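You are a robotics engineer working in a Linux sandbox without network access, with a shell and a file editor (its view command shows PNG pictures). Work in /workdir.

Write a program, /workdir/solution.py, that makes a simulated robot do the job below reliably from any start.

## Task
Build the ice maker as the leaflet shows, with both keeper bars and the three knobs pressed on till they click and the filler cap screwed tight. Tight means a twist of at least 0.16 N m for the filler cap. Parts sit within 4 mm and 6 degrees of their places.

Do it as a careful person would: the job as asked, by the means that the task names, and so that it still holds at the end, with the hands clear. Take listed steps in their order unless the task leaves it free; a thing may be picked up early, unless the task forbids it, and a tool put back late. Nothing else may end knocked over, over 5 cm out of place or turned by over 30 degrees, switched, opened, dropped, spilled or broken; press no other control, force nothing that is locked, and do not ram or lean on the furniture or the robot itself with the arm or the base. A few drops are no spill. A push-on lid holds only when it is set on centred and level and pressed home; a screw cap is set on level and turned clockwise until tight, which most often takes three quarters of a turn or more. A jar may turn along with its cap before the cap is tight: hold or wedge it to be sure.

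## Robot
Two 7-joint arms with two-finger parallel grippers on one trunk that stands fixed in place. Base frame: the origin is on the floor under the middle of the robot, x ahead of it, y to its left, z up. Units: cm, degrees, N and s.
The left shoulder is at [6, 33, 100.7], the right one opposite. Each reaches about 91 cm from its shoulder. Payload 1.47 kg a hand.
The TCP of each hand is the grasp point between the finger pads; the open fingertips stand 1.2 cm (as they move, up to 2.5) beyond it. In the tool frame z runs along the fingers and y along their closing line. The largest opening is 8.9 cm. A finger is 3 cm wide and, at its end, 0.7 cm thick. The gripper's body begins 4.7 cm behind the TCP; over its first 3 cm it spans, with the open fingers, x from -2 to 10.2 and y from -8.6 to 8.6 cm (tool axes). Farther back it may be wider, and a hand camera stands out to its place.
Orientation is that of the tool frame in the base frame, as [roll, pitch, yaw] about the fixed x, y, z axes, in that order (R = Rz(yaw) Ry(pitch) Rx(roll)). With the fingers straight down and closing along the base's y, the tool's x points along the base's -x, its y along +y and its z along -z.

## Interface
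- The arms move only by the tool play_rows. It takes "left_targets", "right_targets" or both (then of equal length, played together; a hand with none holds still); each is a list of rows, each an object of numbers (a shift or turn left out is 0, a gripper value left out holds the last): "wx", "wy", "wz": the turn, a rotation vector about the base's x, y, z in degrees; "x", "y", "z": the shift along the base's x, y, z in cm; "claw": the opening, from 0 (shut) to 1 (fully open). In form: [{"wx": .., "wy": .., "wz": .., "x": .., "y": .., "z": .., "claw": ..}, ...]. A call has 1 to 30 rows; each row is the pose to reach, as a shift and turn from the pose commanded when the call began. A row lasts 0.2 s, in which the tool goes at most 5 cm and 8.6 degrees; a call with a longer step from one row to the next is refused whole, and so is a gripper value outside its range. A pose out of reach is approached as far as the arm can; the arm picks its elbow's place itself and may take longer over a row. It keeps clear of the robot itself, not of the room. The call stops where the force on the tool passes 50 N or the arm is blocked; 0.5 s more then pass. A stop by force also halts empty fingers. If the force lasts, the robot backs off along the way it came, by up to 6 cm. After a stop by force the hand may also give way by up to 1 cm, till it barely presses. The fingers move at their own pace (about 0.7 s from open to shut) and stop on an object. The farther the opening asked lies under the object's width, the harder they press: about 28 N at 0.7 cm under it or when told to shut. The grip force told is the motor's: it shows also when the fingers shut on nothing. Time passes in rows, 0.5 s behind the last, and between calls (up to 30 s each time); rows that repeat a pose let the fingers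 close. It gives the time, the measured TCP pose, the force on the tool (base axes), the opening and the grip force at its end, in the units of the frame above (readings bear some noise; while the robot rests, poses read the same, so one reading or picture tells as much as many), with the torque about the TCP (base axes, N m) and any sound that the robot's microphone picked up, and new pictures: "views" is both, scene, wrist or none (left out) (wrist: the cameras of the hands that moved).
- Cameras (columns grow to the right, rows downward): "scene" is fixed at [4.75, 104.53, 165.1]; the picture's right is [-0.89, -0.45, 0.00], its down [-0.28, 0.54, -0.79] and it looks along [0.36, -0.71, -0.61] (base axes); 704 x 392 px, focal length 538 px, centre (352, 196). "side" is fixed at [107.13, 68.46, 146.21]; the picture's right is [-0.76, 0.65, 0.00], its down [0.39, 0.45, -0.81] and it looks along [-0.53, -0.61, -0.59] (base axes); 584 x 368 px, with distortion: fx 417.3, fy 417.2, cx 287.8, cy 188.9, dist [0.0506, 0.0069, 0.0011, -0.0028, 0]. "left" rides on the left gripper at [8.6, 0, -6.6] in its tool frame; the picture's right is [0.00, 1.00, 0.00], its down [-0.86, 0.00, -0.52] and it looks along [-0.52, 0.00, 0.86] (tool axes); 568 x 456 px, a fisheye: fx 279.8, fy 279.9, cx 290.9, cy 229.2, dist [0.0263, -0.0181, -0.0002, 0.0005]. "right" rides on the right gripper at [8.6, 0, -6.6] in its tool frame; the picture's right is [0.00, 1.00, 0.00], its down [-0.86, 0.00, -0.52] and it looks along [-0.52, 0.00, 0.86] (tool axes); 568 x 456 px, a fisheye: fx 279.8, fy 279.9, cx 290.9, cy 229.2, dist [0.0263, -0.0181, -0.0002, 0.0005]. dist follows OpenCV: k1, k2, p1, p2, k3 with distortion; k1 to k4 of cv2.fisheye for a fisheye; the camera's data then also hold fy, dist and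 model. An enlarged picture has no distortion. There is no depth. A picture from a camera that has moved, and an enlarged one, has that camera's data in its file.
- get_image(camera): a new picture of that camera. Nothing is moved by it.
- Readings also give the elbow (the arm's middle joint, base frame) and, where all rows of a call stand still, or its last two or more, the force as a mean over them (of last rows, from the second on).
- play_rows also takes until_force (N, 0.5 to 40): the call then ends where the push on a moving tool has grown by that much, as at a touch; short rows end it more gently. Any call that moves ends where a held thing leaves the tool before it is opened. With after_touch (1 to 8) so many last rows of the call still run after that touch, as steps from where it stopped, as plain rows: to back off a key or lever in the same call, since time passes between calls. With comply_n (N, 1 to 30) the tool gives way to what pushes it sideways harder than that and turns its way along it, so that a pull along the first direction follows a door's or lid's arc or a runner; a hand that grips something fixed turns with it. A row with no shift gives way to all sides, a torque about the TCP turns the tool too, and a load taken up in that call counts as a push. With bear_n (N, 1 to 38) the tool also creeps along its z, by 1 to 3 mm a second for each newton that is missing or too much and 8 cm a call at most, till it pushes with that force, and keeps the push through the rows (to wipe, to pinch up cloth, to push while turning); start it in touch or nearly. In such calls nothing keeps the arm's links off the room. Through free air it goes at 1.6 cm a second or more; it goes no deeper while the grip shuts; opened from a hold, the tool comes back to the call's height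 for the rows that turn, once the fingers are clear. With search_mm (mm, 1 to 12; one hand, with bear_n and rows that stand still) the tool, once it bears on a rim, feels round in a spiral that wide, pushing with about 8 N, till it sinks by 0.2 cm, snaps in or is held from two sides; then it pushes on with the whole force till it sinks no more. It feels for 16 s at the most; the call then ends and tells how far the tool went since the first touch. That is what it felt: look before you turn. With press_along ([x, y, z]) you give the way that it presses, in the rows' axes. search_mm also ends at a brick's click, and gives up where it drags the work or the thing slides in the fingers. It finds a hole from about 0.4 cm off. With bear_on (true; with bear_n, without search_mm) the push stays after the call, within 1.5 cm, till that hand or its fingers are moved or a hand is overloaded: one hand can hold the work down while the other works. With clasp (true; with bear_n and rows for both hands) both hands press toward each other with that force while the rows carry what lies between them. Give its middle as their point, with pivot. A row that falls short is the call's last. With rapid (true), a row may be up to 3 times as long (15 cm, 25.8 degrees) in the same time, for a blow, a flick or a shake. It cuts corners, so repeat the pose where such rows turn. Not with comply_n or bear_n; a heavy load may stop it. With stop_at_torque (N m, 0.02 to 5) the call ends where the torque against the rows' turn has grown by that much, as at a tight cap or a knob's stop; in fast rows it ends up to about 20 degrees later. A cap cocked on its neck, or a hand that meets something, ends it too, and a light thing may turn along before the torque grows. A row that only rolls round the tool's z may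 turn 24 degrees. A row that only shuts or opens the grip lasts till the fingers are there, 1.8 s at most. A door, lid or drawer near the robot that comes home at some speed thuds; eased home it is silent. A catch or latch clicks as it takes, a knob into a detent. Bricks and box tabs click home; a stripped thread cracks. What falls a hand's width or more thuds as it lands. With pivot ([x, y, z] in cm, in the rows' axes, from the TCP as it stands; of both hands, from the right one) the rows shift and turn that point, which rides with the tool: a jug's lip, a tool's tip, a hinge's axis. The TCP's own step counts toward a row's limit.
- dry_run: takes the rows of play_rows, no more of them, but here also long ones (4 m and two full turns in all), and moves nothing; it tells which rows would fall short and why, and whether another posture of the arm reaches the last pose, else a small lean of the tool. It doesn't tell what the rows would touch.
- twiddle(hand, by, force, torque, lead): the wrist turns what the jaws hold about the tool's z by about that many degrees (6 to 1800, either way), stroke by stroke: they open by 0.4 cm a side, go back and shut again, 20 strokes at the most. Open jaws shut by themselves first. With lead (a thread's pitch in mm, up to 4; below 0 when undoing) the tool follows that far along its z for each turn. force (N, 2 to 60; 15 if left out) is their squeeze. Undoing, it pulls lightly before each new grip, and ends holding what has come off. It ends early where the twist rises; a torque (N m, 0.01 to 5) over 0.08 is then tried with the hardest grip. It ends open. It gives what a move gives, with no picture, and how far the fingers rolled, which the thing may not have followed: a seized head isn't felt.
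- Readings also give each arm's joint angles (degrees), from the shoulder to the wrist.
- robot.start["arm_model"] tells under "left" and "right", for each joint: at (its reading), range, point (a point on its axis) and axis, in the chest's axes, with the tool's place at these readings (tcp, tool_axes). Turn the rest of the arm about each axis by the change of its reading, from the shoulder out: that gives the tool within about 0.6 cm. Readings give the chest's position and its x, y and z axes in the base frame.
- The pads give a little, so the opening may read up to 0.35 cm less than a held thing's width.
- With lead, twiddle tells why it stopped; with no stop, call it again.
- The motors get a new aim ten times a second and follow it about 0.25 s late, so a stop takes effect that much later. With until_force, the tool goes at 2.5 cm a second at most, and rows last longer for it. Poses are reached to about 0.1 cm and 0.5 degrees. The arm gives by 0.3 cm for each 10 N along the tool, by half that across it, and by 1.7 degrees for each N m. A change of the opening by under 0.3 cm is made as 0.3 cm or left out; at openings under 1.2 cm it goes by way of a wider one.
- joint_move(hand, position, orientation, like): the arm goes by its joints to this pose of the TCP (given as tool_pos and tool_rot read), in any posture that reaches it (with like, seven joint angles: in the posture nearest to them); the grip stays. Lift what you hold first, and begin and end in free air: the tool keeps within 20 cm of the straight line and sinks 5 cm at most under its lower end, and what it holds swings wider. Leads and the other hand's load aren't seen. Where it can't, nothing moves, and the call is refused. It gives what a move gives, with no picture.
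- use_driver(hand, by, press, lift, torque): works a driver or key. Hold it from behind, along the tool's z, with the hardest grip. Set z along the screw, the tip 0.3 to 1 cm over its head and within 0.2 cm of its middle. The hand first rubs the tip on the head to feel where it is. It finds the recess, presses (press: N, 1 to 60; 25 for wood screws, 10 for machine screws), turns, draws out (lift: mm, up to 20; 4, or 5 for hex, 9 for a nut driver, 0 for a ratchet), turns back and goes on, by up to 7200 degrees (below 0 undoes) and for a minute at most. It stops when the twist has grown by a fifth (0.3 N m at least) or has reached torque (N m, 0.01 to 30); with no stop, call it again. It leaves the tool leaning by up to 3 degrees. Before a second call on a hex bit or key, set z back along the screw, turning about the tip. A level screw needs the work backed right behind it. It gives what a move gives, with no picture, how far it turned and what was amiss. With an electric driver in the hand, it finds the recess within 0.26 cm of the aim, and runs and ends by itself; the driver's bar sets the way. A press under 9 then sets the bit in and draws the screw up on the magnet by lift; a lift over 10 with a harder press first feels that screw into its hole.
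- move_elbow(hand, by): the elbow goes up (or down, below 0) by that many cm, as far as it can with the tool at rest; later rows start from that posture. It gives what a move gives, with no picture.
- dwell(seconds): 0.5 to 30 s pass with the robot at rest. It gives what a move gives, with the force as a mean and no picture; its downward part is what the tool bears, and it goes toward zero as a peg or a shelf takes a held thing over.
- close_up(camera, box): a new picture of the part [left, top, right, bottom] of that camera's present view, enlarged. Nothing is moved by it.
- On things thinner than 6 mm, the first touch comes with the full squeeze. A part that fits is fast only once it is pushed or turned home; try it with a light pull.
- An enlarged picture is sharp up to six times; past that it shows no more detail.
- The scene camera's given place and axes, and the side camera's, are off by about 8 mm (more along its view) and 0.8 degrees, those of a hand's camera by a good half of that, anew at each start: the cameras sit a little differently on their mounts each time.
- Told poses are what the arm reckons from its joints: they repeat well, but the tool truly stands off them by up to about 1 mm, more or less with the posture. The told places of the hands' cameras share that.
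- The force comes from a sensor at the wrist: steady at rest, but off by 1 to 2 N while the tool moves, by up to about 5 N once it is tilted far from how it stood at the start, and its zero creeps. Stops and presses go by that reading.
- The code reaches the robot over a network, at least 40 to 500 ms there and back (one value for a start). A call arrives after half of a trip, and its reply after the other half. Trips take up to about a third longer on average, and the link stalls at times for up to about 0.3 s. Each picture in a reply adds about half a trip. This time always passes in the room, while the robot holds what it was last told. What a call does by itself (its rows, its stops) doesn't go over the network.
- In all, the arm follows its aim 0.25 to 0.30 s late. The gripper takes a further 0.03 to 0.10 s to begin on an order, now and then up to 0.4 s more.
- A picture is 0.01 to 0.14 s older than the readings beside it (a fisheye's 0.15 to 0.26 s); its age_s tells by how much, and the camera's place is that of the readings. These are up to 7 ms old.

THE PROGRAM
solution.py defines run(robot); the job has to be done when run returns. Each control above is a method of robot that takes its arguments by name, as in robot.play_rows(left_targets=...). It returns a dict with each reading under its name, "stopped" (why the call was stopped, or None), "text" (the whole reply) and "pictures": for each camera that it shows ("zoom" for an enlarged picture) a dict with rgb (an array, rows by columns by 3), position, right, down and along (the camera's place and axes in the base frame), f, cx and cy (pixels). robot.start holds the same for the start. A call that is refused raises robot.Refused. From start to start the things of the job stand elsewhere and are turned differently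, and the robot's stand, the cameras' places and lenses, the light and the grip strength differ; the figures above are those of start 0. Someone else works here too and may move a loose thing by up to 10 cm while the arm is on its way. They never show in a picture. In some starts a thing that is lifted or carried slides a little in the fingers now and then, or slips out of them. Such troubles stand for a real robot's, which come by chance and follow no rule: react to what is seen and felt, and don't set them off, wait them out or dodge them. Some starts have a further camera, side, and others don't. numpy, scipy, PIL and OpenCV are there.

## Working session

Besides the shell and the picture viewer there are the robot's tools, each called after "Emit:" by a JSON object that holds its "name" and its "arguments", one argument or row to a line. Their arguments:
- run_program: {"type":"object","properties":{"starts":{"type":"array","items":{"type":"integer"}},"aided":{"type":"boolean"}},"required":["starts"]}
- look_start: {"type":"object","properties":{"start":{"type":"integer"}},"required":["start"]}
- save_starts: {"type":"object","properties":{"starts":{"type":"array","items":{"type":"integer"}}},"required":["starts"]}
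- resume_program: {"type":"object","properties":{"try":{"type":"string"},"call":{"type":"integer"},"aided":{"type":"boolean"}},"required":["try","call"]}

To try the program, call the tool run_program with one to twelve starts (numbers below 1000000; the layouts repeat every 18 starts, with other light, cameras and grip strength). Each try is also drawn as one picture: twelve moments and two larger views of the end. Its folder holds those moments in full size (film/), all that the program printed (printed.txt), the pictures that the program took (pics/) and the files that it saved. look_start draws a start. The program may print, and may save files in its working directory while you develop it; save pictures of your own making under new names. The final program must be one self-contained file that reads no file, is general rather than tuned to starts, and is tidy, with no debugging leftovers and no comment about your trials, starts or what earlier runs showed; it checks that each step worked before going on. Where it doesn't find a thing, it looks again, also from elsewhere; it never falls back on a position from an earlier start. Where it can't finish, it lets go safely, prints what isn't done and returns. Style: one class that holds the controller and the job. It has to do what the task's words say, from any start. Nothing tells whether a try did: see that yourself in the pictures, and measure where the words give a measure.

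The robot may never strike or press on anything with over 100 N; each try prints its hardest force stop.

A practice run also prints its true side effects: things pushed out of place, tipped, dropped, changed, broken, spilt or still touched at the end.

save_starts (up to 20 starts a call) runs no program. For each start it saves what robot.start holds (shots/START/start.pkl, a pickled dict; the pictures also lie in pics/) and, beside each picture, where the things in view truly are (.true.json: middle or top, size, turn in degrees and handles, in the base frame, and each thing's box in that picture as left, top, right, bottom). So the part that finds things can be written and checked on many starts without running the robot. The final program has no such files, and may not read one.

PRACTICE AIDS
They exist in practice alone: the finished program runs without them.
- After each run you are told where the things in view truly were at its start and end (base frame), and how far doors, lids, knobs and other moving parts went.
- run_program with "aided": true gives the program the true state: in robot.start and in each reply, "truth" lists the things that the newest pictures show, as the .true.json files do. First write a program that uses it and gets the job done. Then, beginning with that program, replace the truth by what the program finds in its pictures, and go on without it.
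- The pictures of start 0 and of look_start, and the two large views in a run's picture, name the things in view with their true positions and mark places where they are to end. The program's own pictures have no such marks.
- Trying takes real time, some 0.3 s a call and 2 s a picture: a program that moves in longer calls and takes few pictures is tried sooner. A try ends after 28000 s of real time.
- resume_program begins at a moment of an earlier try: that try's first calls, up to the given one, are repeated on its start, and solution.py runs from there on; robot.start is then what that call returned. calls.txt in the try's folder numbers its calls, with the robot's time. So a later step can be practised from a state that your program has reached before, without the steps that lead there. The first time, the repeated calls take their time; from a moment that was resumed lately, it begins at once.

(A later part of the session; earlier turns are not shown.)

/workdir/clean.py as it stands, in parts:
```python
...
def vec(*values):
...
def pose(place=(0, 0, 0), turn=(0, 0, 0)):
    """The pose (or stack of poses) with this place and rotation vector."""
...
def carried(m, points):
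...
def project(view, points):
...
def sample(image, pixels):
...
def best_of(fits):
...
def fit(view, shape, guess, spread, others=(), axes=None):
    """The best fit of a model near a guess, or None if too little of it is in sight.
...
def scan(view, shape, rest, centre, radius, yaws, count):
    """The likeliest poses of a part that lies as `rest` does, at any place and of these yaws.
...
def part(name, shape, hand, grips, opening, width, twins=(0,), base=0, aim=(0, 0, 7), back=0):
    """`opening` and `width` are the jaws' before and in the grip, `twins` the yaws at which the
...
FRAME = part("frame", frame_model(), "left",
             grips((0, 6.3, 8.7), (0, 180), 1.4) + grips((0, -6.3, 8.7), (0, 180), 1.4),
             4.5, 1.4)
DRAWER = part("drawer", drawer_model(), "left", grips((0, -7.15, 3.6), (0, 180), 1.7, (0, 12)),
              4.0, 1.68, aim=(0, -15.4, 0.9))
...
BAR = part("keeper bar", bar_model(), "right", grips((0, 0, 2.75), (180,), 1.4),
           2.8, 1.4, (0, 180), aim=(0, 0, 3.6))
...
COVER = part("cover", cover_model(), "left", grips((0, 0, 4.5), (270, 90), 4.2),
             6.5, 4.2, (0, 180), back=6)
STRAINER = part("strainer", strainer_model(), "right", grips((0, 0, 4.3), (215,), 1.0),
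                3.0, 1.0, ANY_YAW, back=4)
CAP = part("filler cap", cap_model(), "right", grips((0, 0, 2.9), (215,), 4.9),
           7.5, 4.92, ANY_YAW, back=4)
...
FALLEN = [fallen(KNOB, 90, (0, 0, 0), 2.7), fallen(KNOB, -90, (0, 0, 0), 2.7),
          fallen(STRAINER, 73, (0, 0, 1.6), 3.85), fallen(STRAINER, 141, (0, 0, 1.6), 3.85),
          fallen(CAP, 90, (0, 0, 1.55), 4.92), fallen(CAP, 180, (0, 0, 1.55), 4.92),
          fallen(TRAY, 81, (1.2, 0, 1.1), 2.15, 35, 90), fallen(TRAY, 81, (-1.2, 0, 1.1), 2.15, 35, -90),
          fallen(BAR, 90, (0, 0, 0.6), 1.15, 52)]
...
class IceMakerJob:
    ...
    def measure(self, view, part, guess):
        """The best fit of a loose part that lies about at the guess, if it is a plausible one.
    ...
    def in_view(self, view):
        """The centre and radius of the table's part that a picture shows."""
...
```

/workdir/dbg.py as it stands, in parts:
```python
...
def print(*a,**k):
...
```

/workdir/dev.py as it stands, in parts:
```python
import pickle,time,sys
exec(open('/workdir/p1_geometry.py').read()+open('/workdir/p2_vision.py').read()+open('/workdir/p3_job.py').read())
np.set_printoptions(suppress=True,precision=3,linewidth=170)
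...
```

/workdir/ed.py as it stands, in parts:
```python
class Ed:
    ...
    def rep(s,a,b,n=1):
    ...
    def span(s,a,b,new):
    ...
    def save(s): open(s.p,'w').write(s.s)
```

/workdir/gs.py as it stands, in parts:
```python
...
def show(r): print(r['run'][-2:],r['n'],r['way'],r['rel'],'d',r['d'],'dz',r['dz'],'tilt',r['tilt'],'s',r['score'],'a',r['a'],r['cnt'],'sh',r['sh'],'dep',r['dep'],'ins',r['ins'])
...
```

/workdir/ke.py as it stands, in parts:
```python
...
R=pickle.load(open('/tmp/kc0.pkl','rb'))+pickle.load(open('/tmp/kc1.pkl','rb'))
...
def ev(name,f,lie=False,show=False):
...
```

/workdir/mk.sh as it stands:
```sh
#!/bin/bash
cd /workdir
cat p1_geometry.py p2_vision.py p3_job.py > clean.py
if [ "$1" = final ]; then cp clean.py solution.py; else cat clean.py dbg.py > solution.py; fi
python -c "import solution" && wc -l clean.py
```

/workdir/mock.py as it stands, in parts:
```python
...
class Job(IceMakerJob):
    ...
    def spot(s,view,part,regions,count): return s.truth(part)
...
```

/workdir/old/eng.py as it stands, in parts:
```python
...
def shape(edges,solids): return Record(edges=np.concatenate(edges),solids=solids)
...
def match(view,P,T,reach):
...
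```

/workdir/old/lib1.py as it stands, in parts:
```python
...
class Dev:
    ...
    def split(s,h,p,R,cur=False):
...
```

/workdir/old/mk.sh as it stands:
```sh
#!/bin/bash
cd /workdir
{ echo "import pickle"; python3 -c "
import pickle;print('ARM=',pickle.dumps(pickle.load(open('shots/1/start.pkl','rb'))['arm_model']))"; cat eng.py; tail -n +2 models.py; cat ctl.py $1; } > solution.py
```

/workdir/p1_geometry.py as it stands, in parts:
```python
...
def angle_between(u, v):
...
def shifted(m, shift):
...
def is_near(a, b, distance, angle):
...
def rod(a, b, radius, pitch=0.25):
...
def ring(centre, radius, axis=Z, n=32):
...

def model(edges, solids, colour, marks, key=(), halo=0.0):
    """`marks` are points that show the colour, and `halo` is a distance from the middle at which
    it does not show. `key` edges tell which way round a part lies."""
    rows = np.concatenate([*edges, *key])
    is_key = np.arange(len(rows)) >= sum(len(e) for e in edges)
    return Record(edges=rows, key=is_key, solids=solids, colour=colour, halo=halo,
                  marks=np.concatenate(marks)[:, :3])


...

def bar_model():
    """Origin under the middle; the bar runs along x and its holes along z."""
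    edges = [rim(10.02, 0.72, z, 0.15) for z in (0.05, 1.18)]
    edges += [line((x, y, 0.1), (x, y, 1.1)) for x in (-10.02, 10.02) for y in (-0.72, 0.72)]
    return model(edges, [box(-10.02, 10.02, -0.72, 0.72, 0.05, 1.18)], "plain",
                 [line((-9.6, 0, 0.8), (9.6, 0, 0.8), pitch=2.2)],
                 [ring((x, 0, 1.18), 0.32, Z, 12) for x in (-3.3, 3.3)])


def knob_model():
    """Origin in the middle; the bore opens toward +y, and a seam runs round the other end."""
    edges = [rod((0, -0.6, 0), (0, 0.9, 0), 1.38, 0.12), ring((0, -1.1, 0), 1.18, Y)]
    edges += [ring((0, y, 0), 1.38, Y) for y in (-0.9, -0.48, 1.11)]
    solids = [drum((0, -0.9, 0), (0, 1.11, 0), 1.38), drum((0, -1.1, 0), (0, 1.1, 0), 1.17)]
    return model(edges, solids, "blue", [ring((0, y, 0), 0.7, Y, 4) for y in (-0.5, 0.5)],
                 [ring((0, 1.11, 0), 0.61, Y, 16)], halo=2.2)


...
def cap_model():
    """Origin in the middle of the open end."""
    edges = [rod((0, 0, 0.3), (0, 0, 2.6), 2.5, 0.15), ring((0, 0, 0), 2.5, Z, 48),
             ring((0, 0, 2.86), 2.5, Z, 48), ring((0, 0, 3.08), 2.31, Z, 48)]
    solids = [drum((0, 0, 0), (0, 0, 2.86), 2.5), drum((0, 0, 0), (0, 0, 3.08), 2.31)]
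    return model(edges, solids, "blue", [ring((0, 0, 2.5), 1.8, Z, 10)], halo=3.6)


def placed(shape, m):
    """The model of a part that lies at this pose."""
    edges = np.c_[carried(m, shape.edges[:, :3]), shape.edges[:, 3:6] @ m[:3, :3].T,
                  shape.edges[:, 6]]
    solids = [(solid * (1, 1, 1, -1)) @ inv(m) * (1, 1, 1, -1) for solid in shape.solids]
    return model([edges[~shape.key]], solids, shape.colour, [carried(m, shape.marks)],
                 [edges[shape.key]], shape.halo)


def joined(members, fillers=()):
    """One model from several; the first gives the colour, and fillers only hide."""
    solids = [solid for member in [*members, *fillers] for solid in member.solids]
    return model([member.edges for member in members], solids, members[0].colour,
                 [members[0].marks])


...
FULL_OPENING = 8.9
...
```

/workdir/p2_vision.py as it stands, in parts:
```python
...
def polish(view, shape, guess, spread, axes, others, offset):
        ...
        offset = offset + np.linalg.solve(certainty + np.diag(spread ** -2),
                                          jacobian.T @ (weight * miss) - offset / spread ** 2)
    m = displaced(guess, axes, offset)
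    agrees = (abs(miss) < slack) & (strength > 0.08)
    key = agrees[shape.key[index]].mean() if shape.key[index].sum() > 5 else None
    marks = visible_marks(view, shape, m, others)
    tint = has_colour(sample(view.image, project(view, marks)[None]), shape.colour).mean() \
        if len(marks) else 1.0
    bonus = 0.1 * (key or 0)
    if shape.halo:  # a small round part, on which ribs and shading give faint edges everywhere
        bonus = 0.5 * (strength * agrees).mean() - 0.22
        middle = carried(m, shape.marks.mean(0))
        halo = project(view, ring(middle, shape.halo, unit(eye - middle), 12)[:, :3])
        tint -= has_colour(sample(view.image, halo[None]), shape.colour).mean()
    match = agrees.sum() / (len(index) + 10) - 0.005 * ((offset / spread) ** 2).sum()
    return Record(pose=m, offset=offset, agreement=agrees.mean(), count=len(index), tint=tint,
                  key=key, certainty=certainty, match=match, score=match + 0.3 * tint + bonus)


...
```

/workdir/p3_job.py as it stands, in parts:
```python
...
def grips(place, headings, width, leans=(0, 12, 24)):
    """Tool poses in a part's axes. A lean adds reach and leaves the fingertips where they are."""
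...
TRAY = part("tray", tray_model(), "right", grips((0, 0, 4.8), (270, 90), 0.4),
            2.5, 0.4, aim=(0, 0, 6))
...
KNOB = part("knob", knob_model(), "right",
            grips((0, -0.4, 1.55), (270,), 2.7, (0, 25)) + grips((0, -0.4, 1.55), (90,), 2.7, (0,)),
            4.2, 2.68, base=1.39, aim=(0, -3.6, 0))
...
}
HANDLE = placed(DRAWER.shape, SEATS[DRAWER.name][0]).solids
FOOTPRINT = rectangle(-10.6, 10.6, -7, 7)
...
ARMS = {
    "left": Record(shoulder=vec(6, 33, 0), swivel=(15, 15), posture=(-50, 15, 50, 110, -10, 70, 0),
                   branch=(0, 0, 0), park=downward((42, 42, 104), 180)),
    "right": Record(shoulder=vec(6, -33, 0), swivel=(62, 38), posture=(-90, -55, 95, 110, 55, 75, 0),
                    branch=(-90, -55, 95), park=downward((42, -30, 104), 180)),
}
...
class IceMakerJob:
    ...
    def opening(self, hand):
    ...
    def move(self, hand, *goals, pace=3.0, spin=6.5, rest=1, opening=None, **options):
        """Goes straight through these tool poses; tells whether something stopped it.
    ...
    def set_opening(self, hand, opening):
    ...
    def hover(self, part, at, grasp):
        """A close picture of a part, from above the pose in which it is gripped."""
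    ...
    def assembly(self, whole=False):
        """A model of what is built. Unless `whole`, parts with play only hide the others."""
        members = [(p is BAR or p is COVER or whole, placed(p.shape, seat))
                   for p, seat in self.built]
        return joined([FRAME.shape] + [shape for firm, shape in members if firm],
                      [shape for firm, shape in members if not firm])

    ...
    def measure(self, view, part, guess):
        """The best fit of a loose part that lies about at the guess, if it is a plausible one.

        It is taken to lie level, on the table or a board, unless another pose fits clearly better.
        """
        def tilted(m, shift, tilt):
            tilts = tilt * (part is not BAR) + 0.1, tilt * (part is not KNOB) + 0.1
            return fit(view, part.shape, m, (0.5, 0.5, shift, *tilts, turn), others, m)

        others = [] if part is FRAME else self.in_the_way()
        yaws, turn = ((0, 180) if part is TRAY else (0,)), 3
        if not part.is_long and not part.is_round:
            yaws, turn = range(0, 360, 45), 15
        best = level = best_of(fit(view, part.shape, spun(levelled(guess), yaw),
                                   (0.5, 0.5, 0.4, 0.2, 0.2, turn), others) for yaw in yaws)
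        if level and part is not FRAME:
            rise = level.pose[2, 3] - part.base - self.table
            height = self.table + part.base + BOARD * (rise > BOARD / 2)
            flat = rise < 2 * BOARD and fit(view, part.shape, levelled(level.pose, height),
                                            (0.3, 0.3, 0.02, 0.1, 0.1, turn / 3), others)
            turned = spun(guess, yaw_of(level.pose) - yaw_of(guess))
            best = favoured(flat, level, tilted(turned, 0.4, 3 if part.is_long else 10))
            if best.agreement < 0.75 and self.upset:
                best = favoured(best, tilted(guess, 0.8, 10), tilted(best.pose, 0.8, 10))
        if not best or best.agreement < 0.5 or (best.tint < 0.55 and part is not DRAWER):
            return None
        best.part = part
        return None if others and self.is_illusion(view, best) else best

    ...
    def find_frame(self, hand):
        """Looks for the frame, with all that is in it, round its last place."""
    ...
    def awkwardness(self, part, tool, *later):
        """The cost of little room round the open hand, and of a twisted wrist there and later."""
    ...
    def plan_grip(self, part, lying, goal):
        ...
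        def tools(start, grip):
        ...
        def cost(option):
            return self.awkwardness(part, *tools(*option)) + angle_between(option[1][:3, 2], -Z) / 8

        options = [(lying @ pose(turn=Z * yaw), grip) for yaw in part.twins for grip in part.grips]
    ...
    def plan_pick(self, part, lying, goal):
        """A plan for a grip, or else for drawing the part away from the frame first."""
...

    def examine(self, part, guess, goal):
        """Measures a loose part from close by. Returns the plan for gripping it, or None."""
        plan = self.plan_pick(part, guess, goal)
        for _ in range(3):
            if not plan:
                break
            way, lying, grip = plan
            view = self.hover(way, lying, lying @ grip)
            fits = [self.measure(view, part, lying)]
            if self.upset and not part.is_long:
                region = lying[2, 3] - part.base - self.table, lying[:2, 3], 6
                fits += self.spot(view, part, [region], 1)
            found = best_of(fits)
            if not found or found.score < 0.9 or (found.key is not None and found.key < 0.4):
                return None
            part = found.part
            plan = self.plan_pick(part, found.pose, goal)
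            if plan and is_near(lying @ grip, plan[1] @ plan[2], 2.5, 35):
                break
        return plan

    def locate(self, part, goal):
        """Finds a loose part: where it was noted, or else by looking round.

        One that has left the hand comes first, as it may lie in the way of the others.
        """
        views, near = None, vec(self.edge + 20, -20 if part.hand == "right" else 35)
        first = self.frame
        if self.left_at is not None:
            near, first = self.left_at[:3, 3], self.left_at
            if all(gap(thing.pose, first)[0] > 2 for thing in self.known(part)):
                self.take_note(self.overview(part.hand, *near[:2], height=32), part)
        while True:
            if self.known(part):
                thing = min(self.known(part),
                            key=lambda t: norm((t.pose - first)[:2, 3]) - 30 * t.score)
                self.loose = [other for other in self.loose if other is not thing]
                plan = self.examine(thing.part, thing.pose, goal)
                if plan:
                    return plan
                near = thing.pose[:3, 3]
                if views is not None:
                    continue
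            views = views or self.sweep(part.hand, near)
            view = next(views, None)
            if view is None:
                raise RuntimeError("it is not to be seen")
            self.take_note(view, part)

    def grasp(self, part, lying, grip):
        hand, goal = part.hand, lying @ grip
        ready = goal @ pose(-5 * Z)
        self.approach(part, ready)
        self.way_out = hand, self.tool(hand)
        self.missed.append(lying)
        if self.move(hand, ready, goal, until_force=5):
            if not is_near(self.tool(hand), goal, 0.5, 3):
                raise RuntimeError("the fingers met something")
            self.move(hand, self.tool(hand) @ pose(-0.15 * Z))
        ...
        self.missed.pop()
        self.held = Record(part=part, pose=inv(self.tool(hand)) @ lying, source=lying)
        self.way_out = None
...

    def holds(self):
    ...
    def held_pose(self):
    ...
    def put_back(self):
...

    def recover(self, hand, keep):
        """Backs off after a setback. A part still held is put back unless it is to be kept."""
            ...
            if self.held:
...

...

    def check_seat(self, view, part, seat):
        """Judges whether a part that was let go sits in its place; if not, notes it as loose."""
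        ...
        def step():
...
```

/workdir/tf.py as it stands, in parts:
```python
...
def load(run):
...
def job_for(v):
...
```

```bash
cd /workdir; cat > e1.py <<'E'
from ed import Ed
e=Ed('p1_geometry.py')
e.rep('''    return model(edges, solids, "blue", [ring((0, 0, 2.5), 1.8, Z, 10)], halo=3.6)''',
'''    return model(edges, solids, "blue", [ring((0, 0, 2.5), 1.8, Z, 10)],
                 [ring((0, 0, 0), 2.13, Z, 48)], halo=3.6)''')
e.rep('''def bar_model():''','''def shaft_model():
    """The sides of a tray's long shaft, which stay in place whichever way the tray has play."""
    return model([rod((0, -8.8, 1.77), (0, -7.2, 1.77), 0.4, 0.12)], [], "blue", [[(0, -8, 1.77)]])


def bar_model():''')
e.rep('''    """One model from several; the first gives the colour, and fillers only hide."""
    solids = [solid for member in [*members, *fillers] for solid in member.solids]
    return model([member.edges for member in members], solids, members[0].colour,
                 [members[0].marks])''','''    """One model from several. Fillers only hide; without them the first gives the colour."""
    solids = [solid for member in [*members, *fillers] for solid in member.solids]
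    marks = members[0].marks[:0] if fillers else members[0].marks
    return model([member.edges for member in members], solids, members[0].colour, [marks])''')
e.save()
e=Ed('p3_job.py')
e.rep('''HANDLE = placed(''','''SHAFT = shaft_model()
HANDLE = placed(''')
e.rep('''                   for p, seat in self.built]
        return joined(''','''                   for p, seat in self.built]
        members += [(True, placed(SHAFT, seat)) for p, seat in self.built if p is TRAY]
        return joined(''')
e.rep('''            return self.awkwardness(part, *tools(*option)) + angle_between(option[1][:3, 2], -Z) / 8
''','''            lean, hides_bore = angle_between(option[1][:3, 2], -Z), option[1] is KNOB.grips[-1]
            return self.awkwardness(part, *tools(*option)) + lean / 8 + hides_bore
''')
e.rep('''source=lying)''','''source=lying, setbacks=0)''')
e.span('''    def recover(self, hand, keep):''','''    def check_seat(''','''    def recover(self, hand):
        """Backs off after a setback. A part still held is put back if it has had one before."""
        self.upset = True
        if not self.holds():
            if self.held:
                self.left_at, self.held = self.held_pose(), None
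            self.set_opening(hand, min(FULL_OPENING, self.opening(hand) + 1.5))
        way_out, self.way_out = self.way_out, None
        if way_out:
            self.move(*way_out, pace=1)
        if self.held:
            self.held.setbacks += 1
            if self.held.setbacks > 1:
                self.put_back()

    def attempts(self, hand, what, step, count=4):
        """Tries a step until it goes through. A search in vain uses up several attempts."""
        failures = 0
        while failures < count:
            try:
                if failures:
                    self.recover(hand)
                if failures and not self.held:
                    self.find_frame(hand)
                return step()
            except (RuntimeError, self.robot.Refused) as trouble:
                print(f"{what}: {trouble}")
                failures += 4 if str(trouble) == NOT_SEEN else 1
        self.recover(hand)
        raise RuntimeError(f"{what} has failed too often")

''')
e.save()
E
cat ed.py; grep -n "attempts(\|recover(\|upset\|not to be seen" p3_job.py
```

```text
class Ed:
    def __init__(s,p): s.p=p; s.s=open(p).read()
    def rep(s,a,b,n=1):
        assert s.s.count(a)==n,(s.s.count(a),a)
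        s.s=s.s.replace(a,b)
    def span(s,a,b,new):
        i=s.s.index(a); j=s.s.index(b,i); s.s=s.s[:i]+new+s.s[j:]
    def save(s): open(s.p,'w').write(s.s)
151:        self.upset = False  # whether parts may lie on a wrong side or on other things
410:            if best.agreement < 0.75 and self.upset:
429:        ways = [UPRIGHT[part.name]] + [way for way in FALLEN if self.upset and way.name == part.name]
454:        if self.upset:
456:        if self.upset and part is not KNOB and part is not DRAWER:
458:        count = self.missing(part) + self.upset
497:        raise RuntimeError("the frame is not to be seen")
601:            raise RuntimeError("the frame is not to be seen")
673:            if self.upset and not part.is_long:
710:                raise RuntimeError("it is not to be seen")
858:    def recover(self, hand, keep):
863:            self.upset |= self.left_at is not None
871:    def attempts(self, hand, what, step, count=6):
876:                    self.recover(hand, keep=attempt % 2)
941:        self.attempts("left", "moving the frame", step)
949:            views = self.attempts("left", "calibrating", lambda: self.calibrate(
954:        raise RuntimeError("the frame's opening is not to be seen")
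1007:        self.attempts("right", "calibrating", lambda: self.calibrate(
1009:        if not self.attempts("right", DRAWER.name, lambda: self.push_drawer_home("right")):
1071:            raise RuntimeError("it is not to be seen on the neck")
1101:            self.attempts(part.hand, part.name, lambda: insert(part, seat))
1116:        self.attempts("left", "screwing the cap", self.screw_cap, count=3)
1121:                self.recover(self.held.part.hand, keep=False)
```

```bash
cd /workdir; python - <<'E'
s=open('e1.py').read()
s=s.replace('count=4):','count=6):').replace('''except (RuntimeError, self.robot.Refused) as trouble:
                print(f"{what}: {trouble}")
                failures += 4 if str(trouble) == NOT_SEEN else 1''','''except self.troubles as trouble:
                print(f"{what}: {trouble}")
                failures += 4 if isinstance(trouble, LookupError) else 1''')
s=s.replace('''e.save()
E''','')
s=s[:s.rindex('e.save()')]+'''e.rep('raise RuntimeError("it is not to be seen")','raise LookupError("it is not to be seen")')
e.rep("""        self.state = robot.start
""","""        self.state = robot.start
        self.troubles = RuntimeError, LookupError, robot.Refused
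""")
e.rep("self.attempts(part.hand, part.name, lambda: insert(part, seat))","self.attempts(part.hand, part.name, lambda: insert(part, seat), count=10)")
e.rep("""            self.left_at, self.missed = None, []
""","""            self.left_at, self.missed = None, []
        self.upset = False
""")
e.rep("""step)
        self.left_at = None
""","""step)
        self.left_at, self.upset = None, False
""")
e.rep("self.recover(self.held.part.hand, keep=False)","self.put_back()")
e.rep("except (RuntimeError, self.robot.Refused) as trouble:\\n                print(f\\"Stopped","except self.troubles as trouble:\\n                print(f\\"Stopped")
e.rep("# whether parts may lie on a wrong side or on other things","# whether parts in work may lie on a wrong side or on other things")
e.save()
'''
open('e1.py','w').write(s)
E
PYTHONPATH=/workdir python e1.py && ./mk.sh && python - <<'E'
from tf import *
import clean
NAMES={id(p.shape):p.name for p in (FRAME,DRAWER,TRAY,BAR,KNOB,COVER,STRAINER,CAP)}
NAMES.update({id(p.shape):p.name+n for p,n in zip(FALLEN,'Up Down 73 141 Side Over SideA SideB Side'.split())})
for run,ns in (('021_start56',(101,102,105,110)),('021_start58',(128,130,132)),('025_start103',(83,84,85,86,87,88,94,98,99))):
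    V=load(run)
    for n in ns:
        v=V[n];v.setdefault('left_at',None);j,view=job_for(v);j.missed=[]
        t=[t for t in v['truth'] if t['name'].endswith('cap')]
        if not t: print(n,'no truth');continue
        t=t[0]
        regs=[(0.6,*j.in_view(view))] if v['wide'] else [(0.6,vec(*t['centre'][:2]),6)]
        ways=[CAP]+[w for w in FALLEN if w.name==CAP.name]
        out=[]
        for w in ways:
            fs=[j.measure(view,w,g) for h,*r in regs for g in scan(view,w.shape,pose(Z*(74+w.base+h)),*r,w.yaws,4)]
            f=best_of(fs)
            out.append(f and '%s %s a%.2f k%s s%.2f'%(NAMES[id(w.shape)][7:],np.round(f.pose[:3,3],1),f.agreement,f.key and round(f.key,2),f.score))
        print(run[4:],n,'W' if v['wide'] else ' ',t['centre'],t['tilt'],out)
E
```

```text
1795 clean.py
start56 101 W [71.6, -15.9, 76.3] 180 ['cap [ 71.6 -16.   74.8] a0.65 kNone s0.92', 'capSide [ 72.4 -16.3  76.5] a0.75 k0.83 s1.00', 'capOver [ 71.5 -16.   76.2] a0.91 k0.79 s1.25']
start56 102   [71.6, -15.9, 76.3] 180 ['cap [ 71.6 -15.8  74.8] a0.86 kNone s1.17', 'capSide [ 71.4 -16.5  77. ] a0.78 k0.84 s1.01', 'capOver [ 71.6 -16.   76.4] a0.93 k1.0 s1.23']
start56 105   [71.6, -15.9, 76.3] 180 ['cap [ 71.5 -15.9  74.8] a0.89 kNone s1.19', 'capSide [ 71.7 -16.8  77.3] a0.71 k0.75 s0.86', 'capOver [ 71.6 -16.   76.3] a0.89 k1.0 s1.16']
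start56 110   [74.0, -30.6, 77.3] 90 [None, None, None]
start58 128   [50.0, -10.8, 76.3] 180 ['cap [ 49.9 -10.8  74.8] a0.82 kNone s1.12', 'capSide [ 50.6 -10.8  76.5] a0.70 k0.81 s0.91', 'capOver [ 50.  -10.8  76.3] a0.94 k1.0 s1.28']
start58 130   [52.5, -8.9, 77.3] 90 ['cap [50.9 -9.9 74.7] a0.53 kNone s0.64', 'capSide [52.5 -8.9 77.3] a0.97 kNone s1.30', None]
start58 132   [52.6, -8.8, 76.3] 180 ['cap [52.6 -8.8 74.8] a0.87 kNone s1.21', 'capSide [52.9 -8.5 76.5] a0.66 k0.88 s0.83', 'capOver [52.6 -8.8 76.3] a0.88 k0.6 s1.18']
start103 83   [36.5, -34.6, 76.3] 0 ['cap [ 36.5 -34.6  74.8] a0.93 kNone s1.23', 'capSide [ 37.  -34.9  77.3] a0.61 k0.69 s0.76', 'capOver [ 36.5 -34.6  76.2] a0.76 k0.44 s0.99']
start103 84 W [58.6, -30.8, 77.3] 90 ['cap [ 58.9 -31.3  74. ] a0.61 kNone s0.69', 'capSide [ 58.5 -30.7  77.3] a0.92 k1.0 s1.24', 'capOver [ 59.  -31.3  75.4] a0.66 k0.62 s0.75']
start103 85   [58.6, -30.8, 77.3] 90 ['cap [ 57.9 -30.8  75.3] a0.79 kNone s0.94', 'capSide [ 58.5 -30.8  77.3] a0.87 k0.88 s1.17', 'capOver [ 57.6 -30.9  76.3] a0.70 k0.65 s0.90']
start103 86   [58.6, -30.8, 77.3] 90 ['cap [ 60.  -30.7  74.8] a0.60 kNone s0.70', 'capSide [ 58.5 -30.7  77.3] a0.97 kNone s1.25', 'capOver [ 60.7 -30.6  75.8] a0.58 k0.56 s0.73']
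start103 87 W [59.0, -31.7, 76.3] 0 ['cap [ 59.  -31.7  74.8] a1.00 kNone s1.33', 'capSide [ 59.4 -32.1  77.3] a0.63 k0.81 s0.82', 'capOver [ 59.1 -31.8  76.2] a0.61 k0.12 s0.85']
start103 88   [59.0, -31.7, 76.3] 0 ['cap [ 58.9 -31.7  74.8] a0.94 kNone s1.19', 'capSide [ 59.8 -32.3  77.3] a0.60 k0.64 s0.77', 'capOver [ 59.  -31.7  76.3] a0.72 k0.4 s0.90']
start103 94 W [56.7, -6.4, 75.9] 9 [None, None, None]
start103 98 W [56.7, -6.4, 75.9] 9 ['cap [56.6 -6.6 75. ] a0.81 kNone s1.00', 'capSide [56.2 -6.1 76.5] a0.57 k0.6 s0.71', 'capOver [56.4 -6.4 76.2] a0.76 k0.61 s0.89']
start103 99   [56.7, -6.4, 75.9] 9 [None, 'capSide [57.3 -7.6 77.3] a0.59 kNone s0.68', None]
```

```bash
cd /workdir; cat ke.py; python raw.py v/a.png 3 0.7 025_start103:94:b 025_start103:98:b 025_start103:99:b
```

```text
import pickle,numpy as np
R=pickle.load(open('/tmp/kc0.pkl','rb'))+pickle.load(open('/tmp/kc1.pkl','rb'))
def right(c,t):
    if 70<t['tilt']<110: return c['way']=='lie' and abs((c['yaw']-t['yaw']+180)%360-180)<10
    return c['way']==('up' if t['tilt']>160 else 'down')
def ev(name,f,lie=False,show=False):
    mg=[];none=0
    for r in R:
        if lie and not 70<r['t']['tilt']<110: continue
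        cs=[c for c in r['c'] if not lie or c['way']=='lie']
        g=[f(c) for c in cs if right(c,r['t'])];b=[(f(c),c) for c in cs if not right(c,r['t'])]
        if not g: none+=1;show and print('  none',r['run'],r['n'],r['t']['tilt']);continue
        w=max(b,key=lambda x:x[0]);mg.append(max(g)-w[0])
        if show and mg[-1]<.04: print('  ',r['run'],r['n'],r['t']['yaw'],r['t']['tilt'],'%.2f'%mg[-1],{k:(round(v,2) if isinstance(v,float) else v) for k,v in w[1].items()})
    mg=np.array(mg);print(name,'lie' if lie else 'all','none',none,'wrong',(mg<0).sum(),'of',len(mg),np.round(np.percentile(mg,[0,2,5,10,25,50]),2))
if __name__=='__main__':
  for lie in (True,False):
    ev('old',lambda c:c['match']+.3*c['tint']+.1*(c['key'] or 0),lie)
    for s in ('s08','s12'):
        for w in (.3,.6,1,2):
            ev(f'{s} {w}',lambda c:c['match']+w*c[s]+.1*(c['key'] or 0),lie)
        ev(f'{s} 1 nokey',lambda c:c['match']+c[s],lie)
        ev(f'{s} 1 a',lambda c:c['a']+c[s],lie)
```

View /workdir/v/a.png

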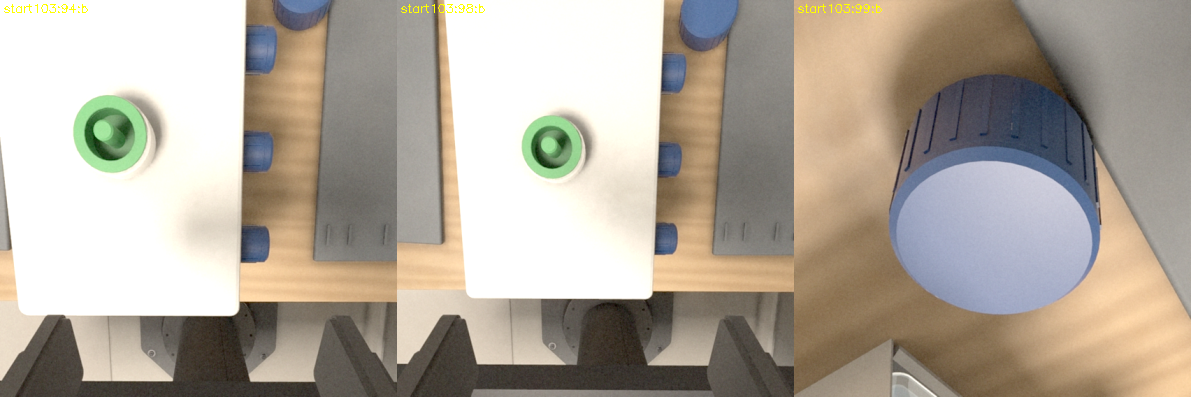

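```bash
cd /workdir; python - <<'E'
import re,glob,collections,numpy as np
S=collections.defaultdict(list)
for f in sorted(glob.glob('runs/0[12]*/log.txt')):
    L=open(f).read().split('\n');ex=None
    for l in L:
        m=re.match(r'> examine ([a-z ]+?) \[',l)
        if m: ex=m.group(1);continue
        if l.startswith('>'): ex=None
        m=re.search(r'fit#(\d+) ([a-zA-Z ]+?) at .* a([\d.]+) n(\d+) t(-?[\d.]+) k(\S+) s(-?[\d.]+)',l)
        if m and ex:
            if float(m.group(3))>.8: S[m.group(2)].append((float(m.group(5)),float(m.group(3)),float(m.group(7)),f[5:-8],m.group(1),'REJ' in l))
            ex=None
for k,v in S.items():
    v.sort();print(k,len(v),v[:4])
E
python - <<'E'
from tf import *
V=load('025_start103');v=V[99];j,view=job_for(v);j.missed=[]
f=fit(view,CAP.shape,pose((56.7,-6.4,74.4)),(.5,.5,.5,8,8,.1));print(np.round(f.pose[:3,3],2),f.agreement,f.count,f.tint,f.score)
print(sample(view.image,project(view,carried(f.pose,CAP.shape.marks))[None]).round())
E
```

```text
frame 94 [(1.0, 0.81, 1.09, '020_start39', '4', False), (1.0, 0.83, 1.11, '018_start11', '5', False), (1.0, 0.83, 1.11, '021_start57', '12', False), (1.0, 0.83, 1.12, '020_start36', '16', False)]
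drawer 29 [(1.0, 0.81, 1.11, '020_start42', '9', False), (1.0, 0.81, 1.12, '025_start105', '14', False), (1.0, 0.81, 1.18, '019_start27', '9', False), (1.0, 0.81, 1.19, '020_start36', '9', False)]
tray 139 [(0.87, 0.87, 1.21, '025_start103', '25', False), (0.88, 0.93, 1.26, '024_start102', '20', False), (0.89, 0.97, 1.31, '020_start36', '23', False), (0.9, 0.89, 1.23, '022_start76', '20', False)]
keeper bar 94 [(1.0, 0.89, 0.87, '021_start55', '76', False), (1.0, 0.91, 1.07, '021_start55', '67', False), (1.0, 0.93, 1.29, '021_start58', '70', False), (1.0, 0.94, 0.99, '021_start55', '73', False)]
knob 166 [(0.0, 0.86, 0.6, '024_start103', '53', True), (0.36, 0.87, 0.77, '025_start105', '54', True), (0.53, 0.98, 1.12, '024_start102', '33', True), (0.57, 0.99, 1.17, '024_start102', '35', False)]
cover 35 [(1.0, 0.82, 1.1, '023_start96', '77', False), (1.0, 0.95, 1.31, '021_start56', '84', False), (1.0, 0.95, 1.31, '023_start96', '72', False), (1.0, 0.96, 1.3, '022_start73', '42', False)]
strainer 55 [(1.0, 0.83, 1.15, '024_start70', '62', False), (1.0, 0.86, 1.14, '022_start71', '49', False), (1.0, 0.86, 1.15, '020_start44', '48', False), (1.0, 0.87, 1.15, '020_start42', '52', False)]
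filler cap 38 [(0.56, 1.0, 1.09, '024_start102', '57', False), (0.7, 0.97, 1.21, '025_start107', '59', False), (0.72, 0.96, 1.09, '024_start70', '70', False), (0.82, 0.99, 1.16, '023_start88', '173', False)]
filler capSide 18 [(0.58, 0.88, 0.93, '025_start103', '169', False), (0.61, 0.82, 0.87, '025_start101', '78', False), (0.62, 0.91, 0.95, '025_start103', '108', False), (0.64, 0.89, 0.93, '025_start103', '161', False)]
knobUp 20 [(0.79, 0.97, 1.2, '024_start103', '69', False), (0.79, 0.98, 1.21, '022_start70', '62', False), (0.83, 0.93, 1.17, '023_start88', '100', False), (0.83, 0.97, 1.22, '023_start88', '93', False)]
filler capOver 5 [(0.64, 0.96, 1.12, '025_start103', '163', False), (0.75, 0.98, 1.12, '021_start58', '132', False), (0.75, 0.99, 1.12, '021_start58', '128', False), (0.83, 0.97, 1.13, '021_start56', '102', False)]
knobDown 5 [(0.61, 0.94, 1.08, '025_start105', '48', False), (0.94, 0.97, 1.12, '024_start103', '58', False), (1.0, 0.97, 1.15, '024_start103', '60', False), (1.0, 0.98, 1.18, '023_start96', '37', False)]
[56.55 -6.62 74.41] 0.8791946308724832 149 0.43551096 1.0582474468591534
[[[ 75.  80. 101.]
  [ 81.  86. 107.]
  [ 83.  89. 109.]
  [ 91.  96. 112.]
  [103. 104. 118.]
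  [ 27.  38.  61.]
  [ 26.  38.  60.]
  [ 69.  75.  93.]
  [ 80.  86. 107.]
  [ 73.  80. 102.]]]
```

```bash
cd /workdir; ls /tmp/kc*.pkl; python - <<'E'
from ke import *
print(R[0]['c'][0].keys())
for lie in (True,False):
    for s in [k for k in R[0]['c'][0] if k.startswith('s') and k!='score']:
        for kw in (0,.05,.1):
            ev(f'{s} key{kw}',lambda c:c['match']+.3*c['tint']+.5*c[s]+kw*(c['key'] or 0),lie)
E
grep -n "s08\|s12" kc.py
```

```text
/tmp/kc0.pkl
/tmp/kc1.pkl
dict_keys(['way', 'yaw', 'err', 'match', 'a', 'n', 'tint', 'key', 'firm', 's08', 's12'])
s08 key0 lie none 0 wrong 3 of 109 [-0.31 -0.16  0.07  0.13  0.18  0.25]
s08 key0.05 lie none 0 wrong 3 of 109 [-0.34 -0.21  0.1   0.14  0.2   0.28]
s08 key0.1 lie none 0 wrong 4 of 109 [-0.39 -0.19  0.08  0.14  0.2   0.31]
s12 key0 lie none 0 wrong 3 of 109 [-0.25 -0.15  0.1   0.13  0.17  0.21]
s12 key0.05 lie none 0 wrong 3 of 109 [-0.3  -0.17  0.1   0.13  0.19  0.26]
s12 key0.1 lie none 0 wrong 4 of 109 [-0.35 -0.14  0.05  0.11  0.2   0.28]
s08 key0 all none 0 wrong 4 of 141 [-0.31 -0.13  0.05  0.07  0.14  0.22]
s08 key0.05 all none 0 wrong 5 of 141 [-0.34 -0.13  0.01  0.06  0.16  0.23]
s08 key0.1 all none 0 wrong 10 of 141 [-0.39 -0.12 -0.02  0.03  0.17  0.26]
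s12 key0 all none 0 wrong 4 of 141 [-0.25 -0.13  0.05  0.07  0.13  0.19]
s12 key0.05 all none 0 wrong 5 of 141 [-0.3  -0.11  0.01  0.06  0.15  0.22]
s12 key0.1 all none 0 wrong 11 of 141 [-0.35 -0.11 -0.02  0.03  0.15  0.26]
20:            if f: cands.append(dict(way=name,yaw=yaw_of(f.pose),err=norm(f.pose[:3,3]-t['centre']),match=f.match,a=f.agreement,n=f.count,tint=float(f.tint),key=f.key,firm=float(f.firm),s08=float(sil(view,way.shape,f.pose,.08)),s12=float(sil(view,way.shape,f.pose,.12))))
```

```bash
cd /workdir; cat > e2.py <<'E'
from ed import Ed
e=Ed('p1_geometry.py')
e.rep('''def model(edges, solids, colour, marks, key=(), halo=0.0):
    """`marks` are points that show the colour, and `halo` is a distance from the middle at which
    it does not show. `key` edges tell which way round a part lies."""''',
'''def model(edges, solids, colour, marks, key=(), halo=0.0, is_busy=False):
    """`marks` are points that show the colour, and `halo` is a distance from the middle at which
    it does not show. `key` edges tell which way round a part lies. On a busy part, ribs and
    shading give faint edges everywhere."""''')
e.rep('''colour=colour, halo=halo,
''','''colour=colour, halo=halo, is_busy=is_busy,
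''')
e.rep("halo=2.2)","halo=2.2, is_busy=True)")
e.rep("[edges[shape.key]], shape.halo)","[edges[shape.key]], shape.halo, shape.is_busy)")
e.save()
e=Ed('p2_vision.py')
e.rep('''    bonus = 0.1 * (key or 0)
    if shape.halo:  # a small round part, on which ribs and shading give faint edges everywhere
        bonus = 0.5 * (strength * agrees).mean() - 0.22
''','''    bonus = 0.5 * (strength * agrees).mean() - 0.22 if shape.is_busy else 0.1 * (key or 0)
    if shape.halo:
''')
e.save()
e=Ed('p3_job.py')
e.rep('''        if not best or best.agreement < 0.5 or (best.tint < 0.55 and part is not DRAWER):
            return None
''','''        if not best or best.agreement < 0.5:
            return None
        is_sharp = best.agreement > 0.85 and best.count > 90  # then glare may wash the colour out
        if best.tint < (0.2 if is_sharp else 0.55) and part is not DRAWER:
            return None
''')
e.span('''    def examine(self, part, guess, goal):''','''    def locate(''','''    def recognise(self, part, way, lying, grip):
        """The best fit of a part from above a grip, or else from beside it, where the glare differs."""
        grasp = lying @ grip
        aside = grasp[:3, 1] * np.copysign(6, grasp[:2, 1] @ (ARMS[way.hand].shoulder - grasp[:3, 3])[:2])
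        for tool in (grasp, shifted(grasp, aside + 2 * Z)):
            view = self.hover(way, lying, tool)
            fits = [self.measure(view, part, lying)]
            if self.upset and not part.is_long:
                region = lying[2, 3] - part.base - self.table, lying[:2, 3], 6
                fits += self.spot(view, part, [region], 1)
            found = best_of(fits)
            if found and found.score > 0.9 and (found.key is None or found.key > 0.4):
                return found
        return None

    def examine(self, part, guess, goal):
        """Measures a loose part from close by. Returns the plan for gripping it, or None."""
        plan = self.plan_pick(part, guess, goal)
        for _ in range(3):
            found = plan and self.recognise(part, *plan)
            if not found:
                return None
            part, grasp = found.part, plan[1] @ plan[2]
            plan = self.plan_pick(part, found.pose, goal)
            if plan and is_near(grasp, plan[1] @ plan[2], 2.5, 35):
                break
        return plan

''')
e.save()
E
PYTHONPATH=/workdir python e2.py && ./mk.sh && timeout 500 python mock.py 0 6 | tail -8
```

```text
1805 clean.py
0 edge 39 F(60,8,-170) ok  9s
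1 edge 36 F(64,7,-28) ok  9s
2 edge 32 F(51,11,82) ok  10s
3 edge 29 F(49,8,6) ok ['grasp: HEMMED knob [ -6.9 -16.2   2.2] yaw 75', 'knob: hand under table'] 11s
4 edge 44 F(62,11,-44) ok  10s
5 edge 41 F(69,12,-96) ok ['carry frame: frame hits cover'] 10s
```

```bash
cd /workdir; cat mock.py | head -120
```

```text
# kinematic mock of the whole job on random layouts: mock.py from to [-v]
import sys,pickle,io,contextlib,time,numpy as np,clean
from clean import *
ST=pickle.load(open('shots/12/start.pkl','rb'))
VERB='-v' in sys.argv
def layout(seed):
    r=np.random.default_rng(seed);edge=r.uniform(28,44.5);bx=edge+20;by=r.choice([-18,-23,-28]);W=[]
    odd=lambda y,p=.12:r.uniform(-180,180) if r.random()<p else y+r.normal()*2
    flip=lambda y,p=.2:y+180*(r.random()<p)+r.normal()*3
    add=lambda p,x,y,z,yaw:W.append(Record(part=p,pose=pose((x,y,z),Z*yaw),built=False))
    ty=r.uniform(30,42);tx=edge+21.5
    while True:
        f=pose((edge+r.uniform(18,28),r.uniform(2,17),74),Z*r.uniform(-180,180));ys=carried(f,FOOTPRINT)[:,1]
        if ys.max()<ty-13 and ys.min()>by+15.5: break
        ty+=.05;by-=.02
    W.append(Record(part=FRAME,pose=f,built=False))
    add(DRAWER,tx-9.5+r.normal()*1.5,ty+r.uniform(-2,8),74.8,r.choice([-90,-90,90,180])+r.normal()*9)
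    add(COVER,tx+9.5,ty+r.normal()*2,74.8,r.choice([-90,-90,90,0])+r.normal()*6)
    while clearance(carried(inv(W[2].pose),extent(DRAWER,W[1].pose)*(1,1,0)+75.5*Z),COVER.shape.solids)<1: W[2].pose[0,3]+=.3;W[1].pose[0,3]-=.3
    for k in (-1,0,1): add(TRAY,bx+8.1,by+8.8*k,74.8,flip(-90))
    add(BAR,bx-3.4,by,74.8,flip(-90));add(BAR,bx-7.6,by+r.choice([0,0,6,-6]),74.8,flip(-90))
    for k in (11.8,6.2,.6): add(KNOB,bx-13.8,by+k,76.19,odd(-90))
    add(STRAINER,bx-13.5,by-5,74.8,0);add(CAP,bx-13.5,by-11.4,74.8,0)
    return Record(things=W,edge=edge,boards=[(bx,by,17.2,14.5),(tx,ty,18.5,12.5)],rng=r)
class Robot:
    class Refused(Exception): pass
    def __init__(s,w):
        s.w=w;s.start=dict(ST);s.k=IceMakerJob.__new__(IceMakerJob);s.k.robot=s;s.k.state=ST;s.notes=[];s.job=None;s.n=0
        s.q={h:vec(*ST[h+'_joint angles']) for h in ARMS};s.o={h:8.9 for h in ARMS};s.hold={h:None for h in ARMS};s.turned=0;s.ctx=''
        s.start.update(s.reply())
    def T(s,h): return s.k.chain(h,s.q[h])[2]
    def reply(s,stopped=None,text=''):
        d={'stopped':stopped,'text':text,'chest position':ST['chest position']}
        for h in ARMS:
            t=s.T(h);d.update({h+'_tool_pos':t[:3,3].tolist(),h+'_tool_rot':Rotation.from_matrix(t[:3,:3]).as_euler('xyz',True).tolist(),h+'_gripper_width':s.o[h],h+'_joint angles':s.q[h].tolist(),h+'_contact_force':[0,0,0],h+'_torque':[0,0,.3*(s.turned>320 and s.o[h]<5)]})
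        return d
    def note(s,t):
        t=s.ctx+': '+t
        if not any(n[:len(s.ctx)+14]==t[:len(s.ctx)+14] for n in s.notes): s.notes.append(t)
        if VERB: print('   NOTE',t,file=sys.stderr)
    def ik(s,h,goal):
        lo,hi=np.transpose(ST['arm_model'][h]['range']);lo=lo+1.;hi=hi-1.;lo[3]=20;q=s.q[h].copy();start=s.T(h);d,a=gap(start,goal);n=int(max(d/2,a/6))+1
        for k in list(range(1,n+1))+[n]*6:
            g=between(start,goal,k/n);p,ax,t=s.k.chain(h,q);e=np.r_[(g-t)[:3,3]/100,np.radians(turn_of(g@inv(t)))]
            if k==n and norm(e)<1e-4: break
            Jm=np.r_[np.cross(ax,t[:3,3]-p).T/100,ax.T]
            for _ in range(3):
                dq=np.degrees(Jm.T@np.linalg.solve(Jm@Jm.T+1e-5*np.eye(6),e));bad=(q+dq<lo)|(q+dq>hi)
                if not bad.any(): break
                Jm[:,bad]=0
            q=np.clip(q+dq*min(1,20/(abs(dq).max()+1e-9)),lo,hi)
        s.q[h]=q
    def follow(s,h):
        if s.hold[h]:
            th,rel=s.hold[h];new=s.T(h)@rel
            if th.part is FRAME:
                for o in s.w.things:
                    if o.built: o.pose=new@inv(th.pose)@o.pose
            th.pose=new
    def collide(s,h):
        t=s.T(h);held=s.hold[h] and s.hold[h][0];pts=carried(t,hand_outline(s.o[h],s.o[h]))
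        if pts[:,2].min()<74: s.note('hand under table')
        mine=extent(held.part,held.pose)[::2] if held else None
        for o in s.w.things:
            if o is held or (o.built and held and held.part is FRAME) or norm((o.pose-t)[:2,3])>32: continue
            sol=o.part.shape.solids+([box(-9.9,9.9,-6.5,6.5,0,4.3)] if o.part is DRAWER and not o.built and s.ctx!='push' else [])
            if s.ctx not in('grasp','press','push','cap','letgo') and clearance(carried(inv(o.pose),pts),sol)<-.15: s.note('%s hand hits %s'%(h,o.part.name))
            if held and s.ctx.startswith('carry') and clearance(carried(inv(o.pose),mine),sol)<-.1 and not s.ctx.endswith('!'): s.note('%s hits %s'%(held.part.name,o.part.name))
        a,b=[s.k.chain(x,s.q[x])[0] for x in ARMS];A,B=[np.concatenate([np.linspace(c[3],c[5],5),np.linspace(c[5],s.T(x)[:3,3],4)[:-1]]) for c,x in ((a,'left'),(b,'right'))]
        d=norm(A[:,None]-B,axis=2).min()
        if d<13: s.note('arms near %.0f'%d)
    def claw(s,h,w):
        t=s.T(h)
        if w>1 or s.o[h]<.1 and w>0:
            if s.hold[h] and w>s.o[h]:
                th=s.hold[h][0];s.hold[h]=None;f=s.w.things[0].pose
                if th.part is FRAME: 
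                    new=levelled(th.pose,74)
                    for o in s.w.things:
                        if o.built: o.pose=new@inv(th.pose)@o.pose
                    th.pose=new
                else:
                    seat=min(SEATS[th.part.name],key=lambda m:gap(f@m,th.pose)[0])
                    if gap(f@seat,th.pose)[0]<(11 if th.part is DRAWER else 1.5):
                        th.built=True;th.pose=f@(pose((0,-9.5,.2)) if th.part is DRAWER else seat)
                    else: th.pose=levelled(th.pose,74.8+th.part.base)
            if not s.hold[h]: s.o[h]=w
        elif not s.hold[h]:
            if s.ctx=='cap': s.o[h]=4.92;return
            s.o[h]=0
            if s.ctx=='grasp':
                th=min((o for o in s.w.things if o.part.name==s.want.name),key=lambda o:gap(o.pose,t)[0]);s.hold[h]=th,inv(t)@th.pose;s.want is th.part or s.note('HEMMED %s %s yaw %.0f'%(th.part.name,(inv(s.w.things[0].pose)@th.pose)[:3,3].round(1),yaw_of(th.pose)));s.o[h]=th.part.width
    def play_rows(s,left_targets=None,right_targets=None,**kw):
        s.n+=1
        for h,rows in (('left',left_targets),('right',right_targets)):
            if not rows: continue
            t0=s.T(h);last=t0
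            gs=[shifted(pose(t0[:3,3],[r.get(k,0) for k in('wx','wy','wz')])@shifted(t0,-t0[:3,3]),[r.get(k,0) for k in 'xyz']) for r in rows]
            for g in gs:
                d,a=gap(last,g);roll=a>1 and abs(unit(turn_of(g@inv(last)))@g[:3,2])>.99;last=g
                if d>5 or a>(24 if roll else 8.6): s.note('refused');raise s.Refused('long step')
            for r,g in zip(rows,gs):
                if 'claw' in r: s.claw(h,r['claw']*8.9)
                if not is_near(s.T(h),g,.005,.02):
                    s.ik(h,g);s.follow(h);s.collide(h)
                if s.ctx=='cap' and 'bear_n' in kw:
                    s.turned+=4
                    if s.turned>320 and 'stop_at_torque' in kw: return s.reply('tight')
                if not is_near(s.T(h),g,.5,2): s.note('short %s q%s at %s'%(h,s.q[h].round().astype(int).tolist(),g[:3,3].round(1)));break
            if VERB: print('  ',s.ctx,h,s.T(h)[:3,3].round(1),round(heading_of(s.T(h))),s.q[h].round(),file=sys.stderr)
        if s.ctx=='push' and 'until_force' in kw: s.w.things[1].pose=s.w.things[0].pose@pose(.5*Z)
        return s.reply(text='heard: click' if s.ctx=='press' else '')
    def joint_move(s,hand,position,orientation,like):
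        s.q[hand]=vec(*like);return s.reply()
class Job(IceMakerJob):
    def overview(s,*a,**k): return IceMakerJob.overview(s,*a,**k)
    def look(s,hand,points,margin): return Record(tool=s.tool(hand))
    def truth(s,part): return [Record(part=part,pose=t.pose@(pose(turn=Z*180) if part is FRAME and s.flip else pose()),score=1.2,key=None) for t in s.robot.w.things if t.part is part and not t.built]
    def spot(s,view,part,regions,count): return s.truth(part)
    def measure(s,view,part,guess): return min(s.truth(part),key=lambda t:gap(t.pose,guess)[0],default=None)
```

```bash
cd /workdir; (timeout 550 python mock.py 0 40 > /tmp/m1.txt &) ; sed -e 's/ + hides_bore$//' clean.py > /tmp/clean.py; cp mock.py /tmp/mock.py; ln -sfn /workdir/shots /tmp/shots; cd /tmp; timeout 550 python mock.py 0 40 > /tmp/m0.txt; sleep 15; grep -c . /tmp/m0.txt /tmp/m1.txt; diff <(sed 's/ [0-9]*s$//' /tmp/m0.txt) <(sed 's/ [0-9]*s$//' /tmp/m1.txt) | cut -c1-220; grep -c "\[" /tmp/m0.txt
```

```text
/tmp/m0.txt:40
/tmp/m1.txt:40
3
```

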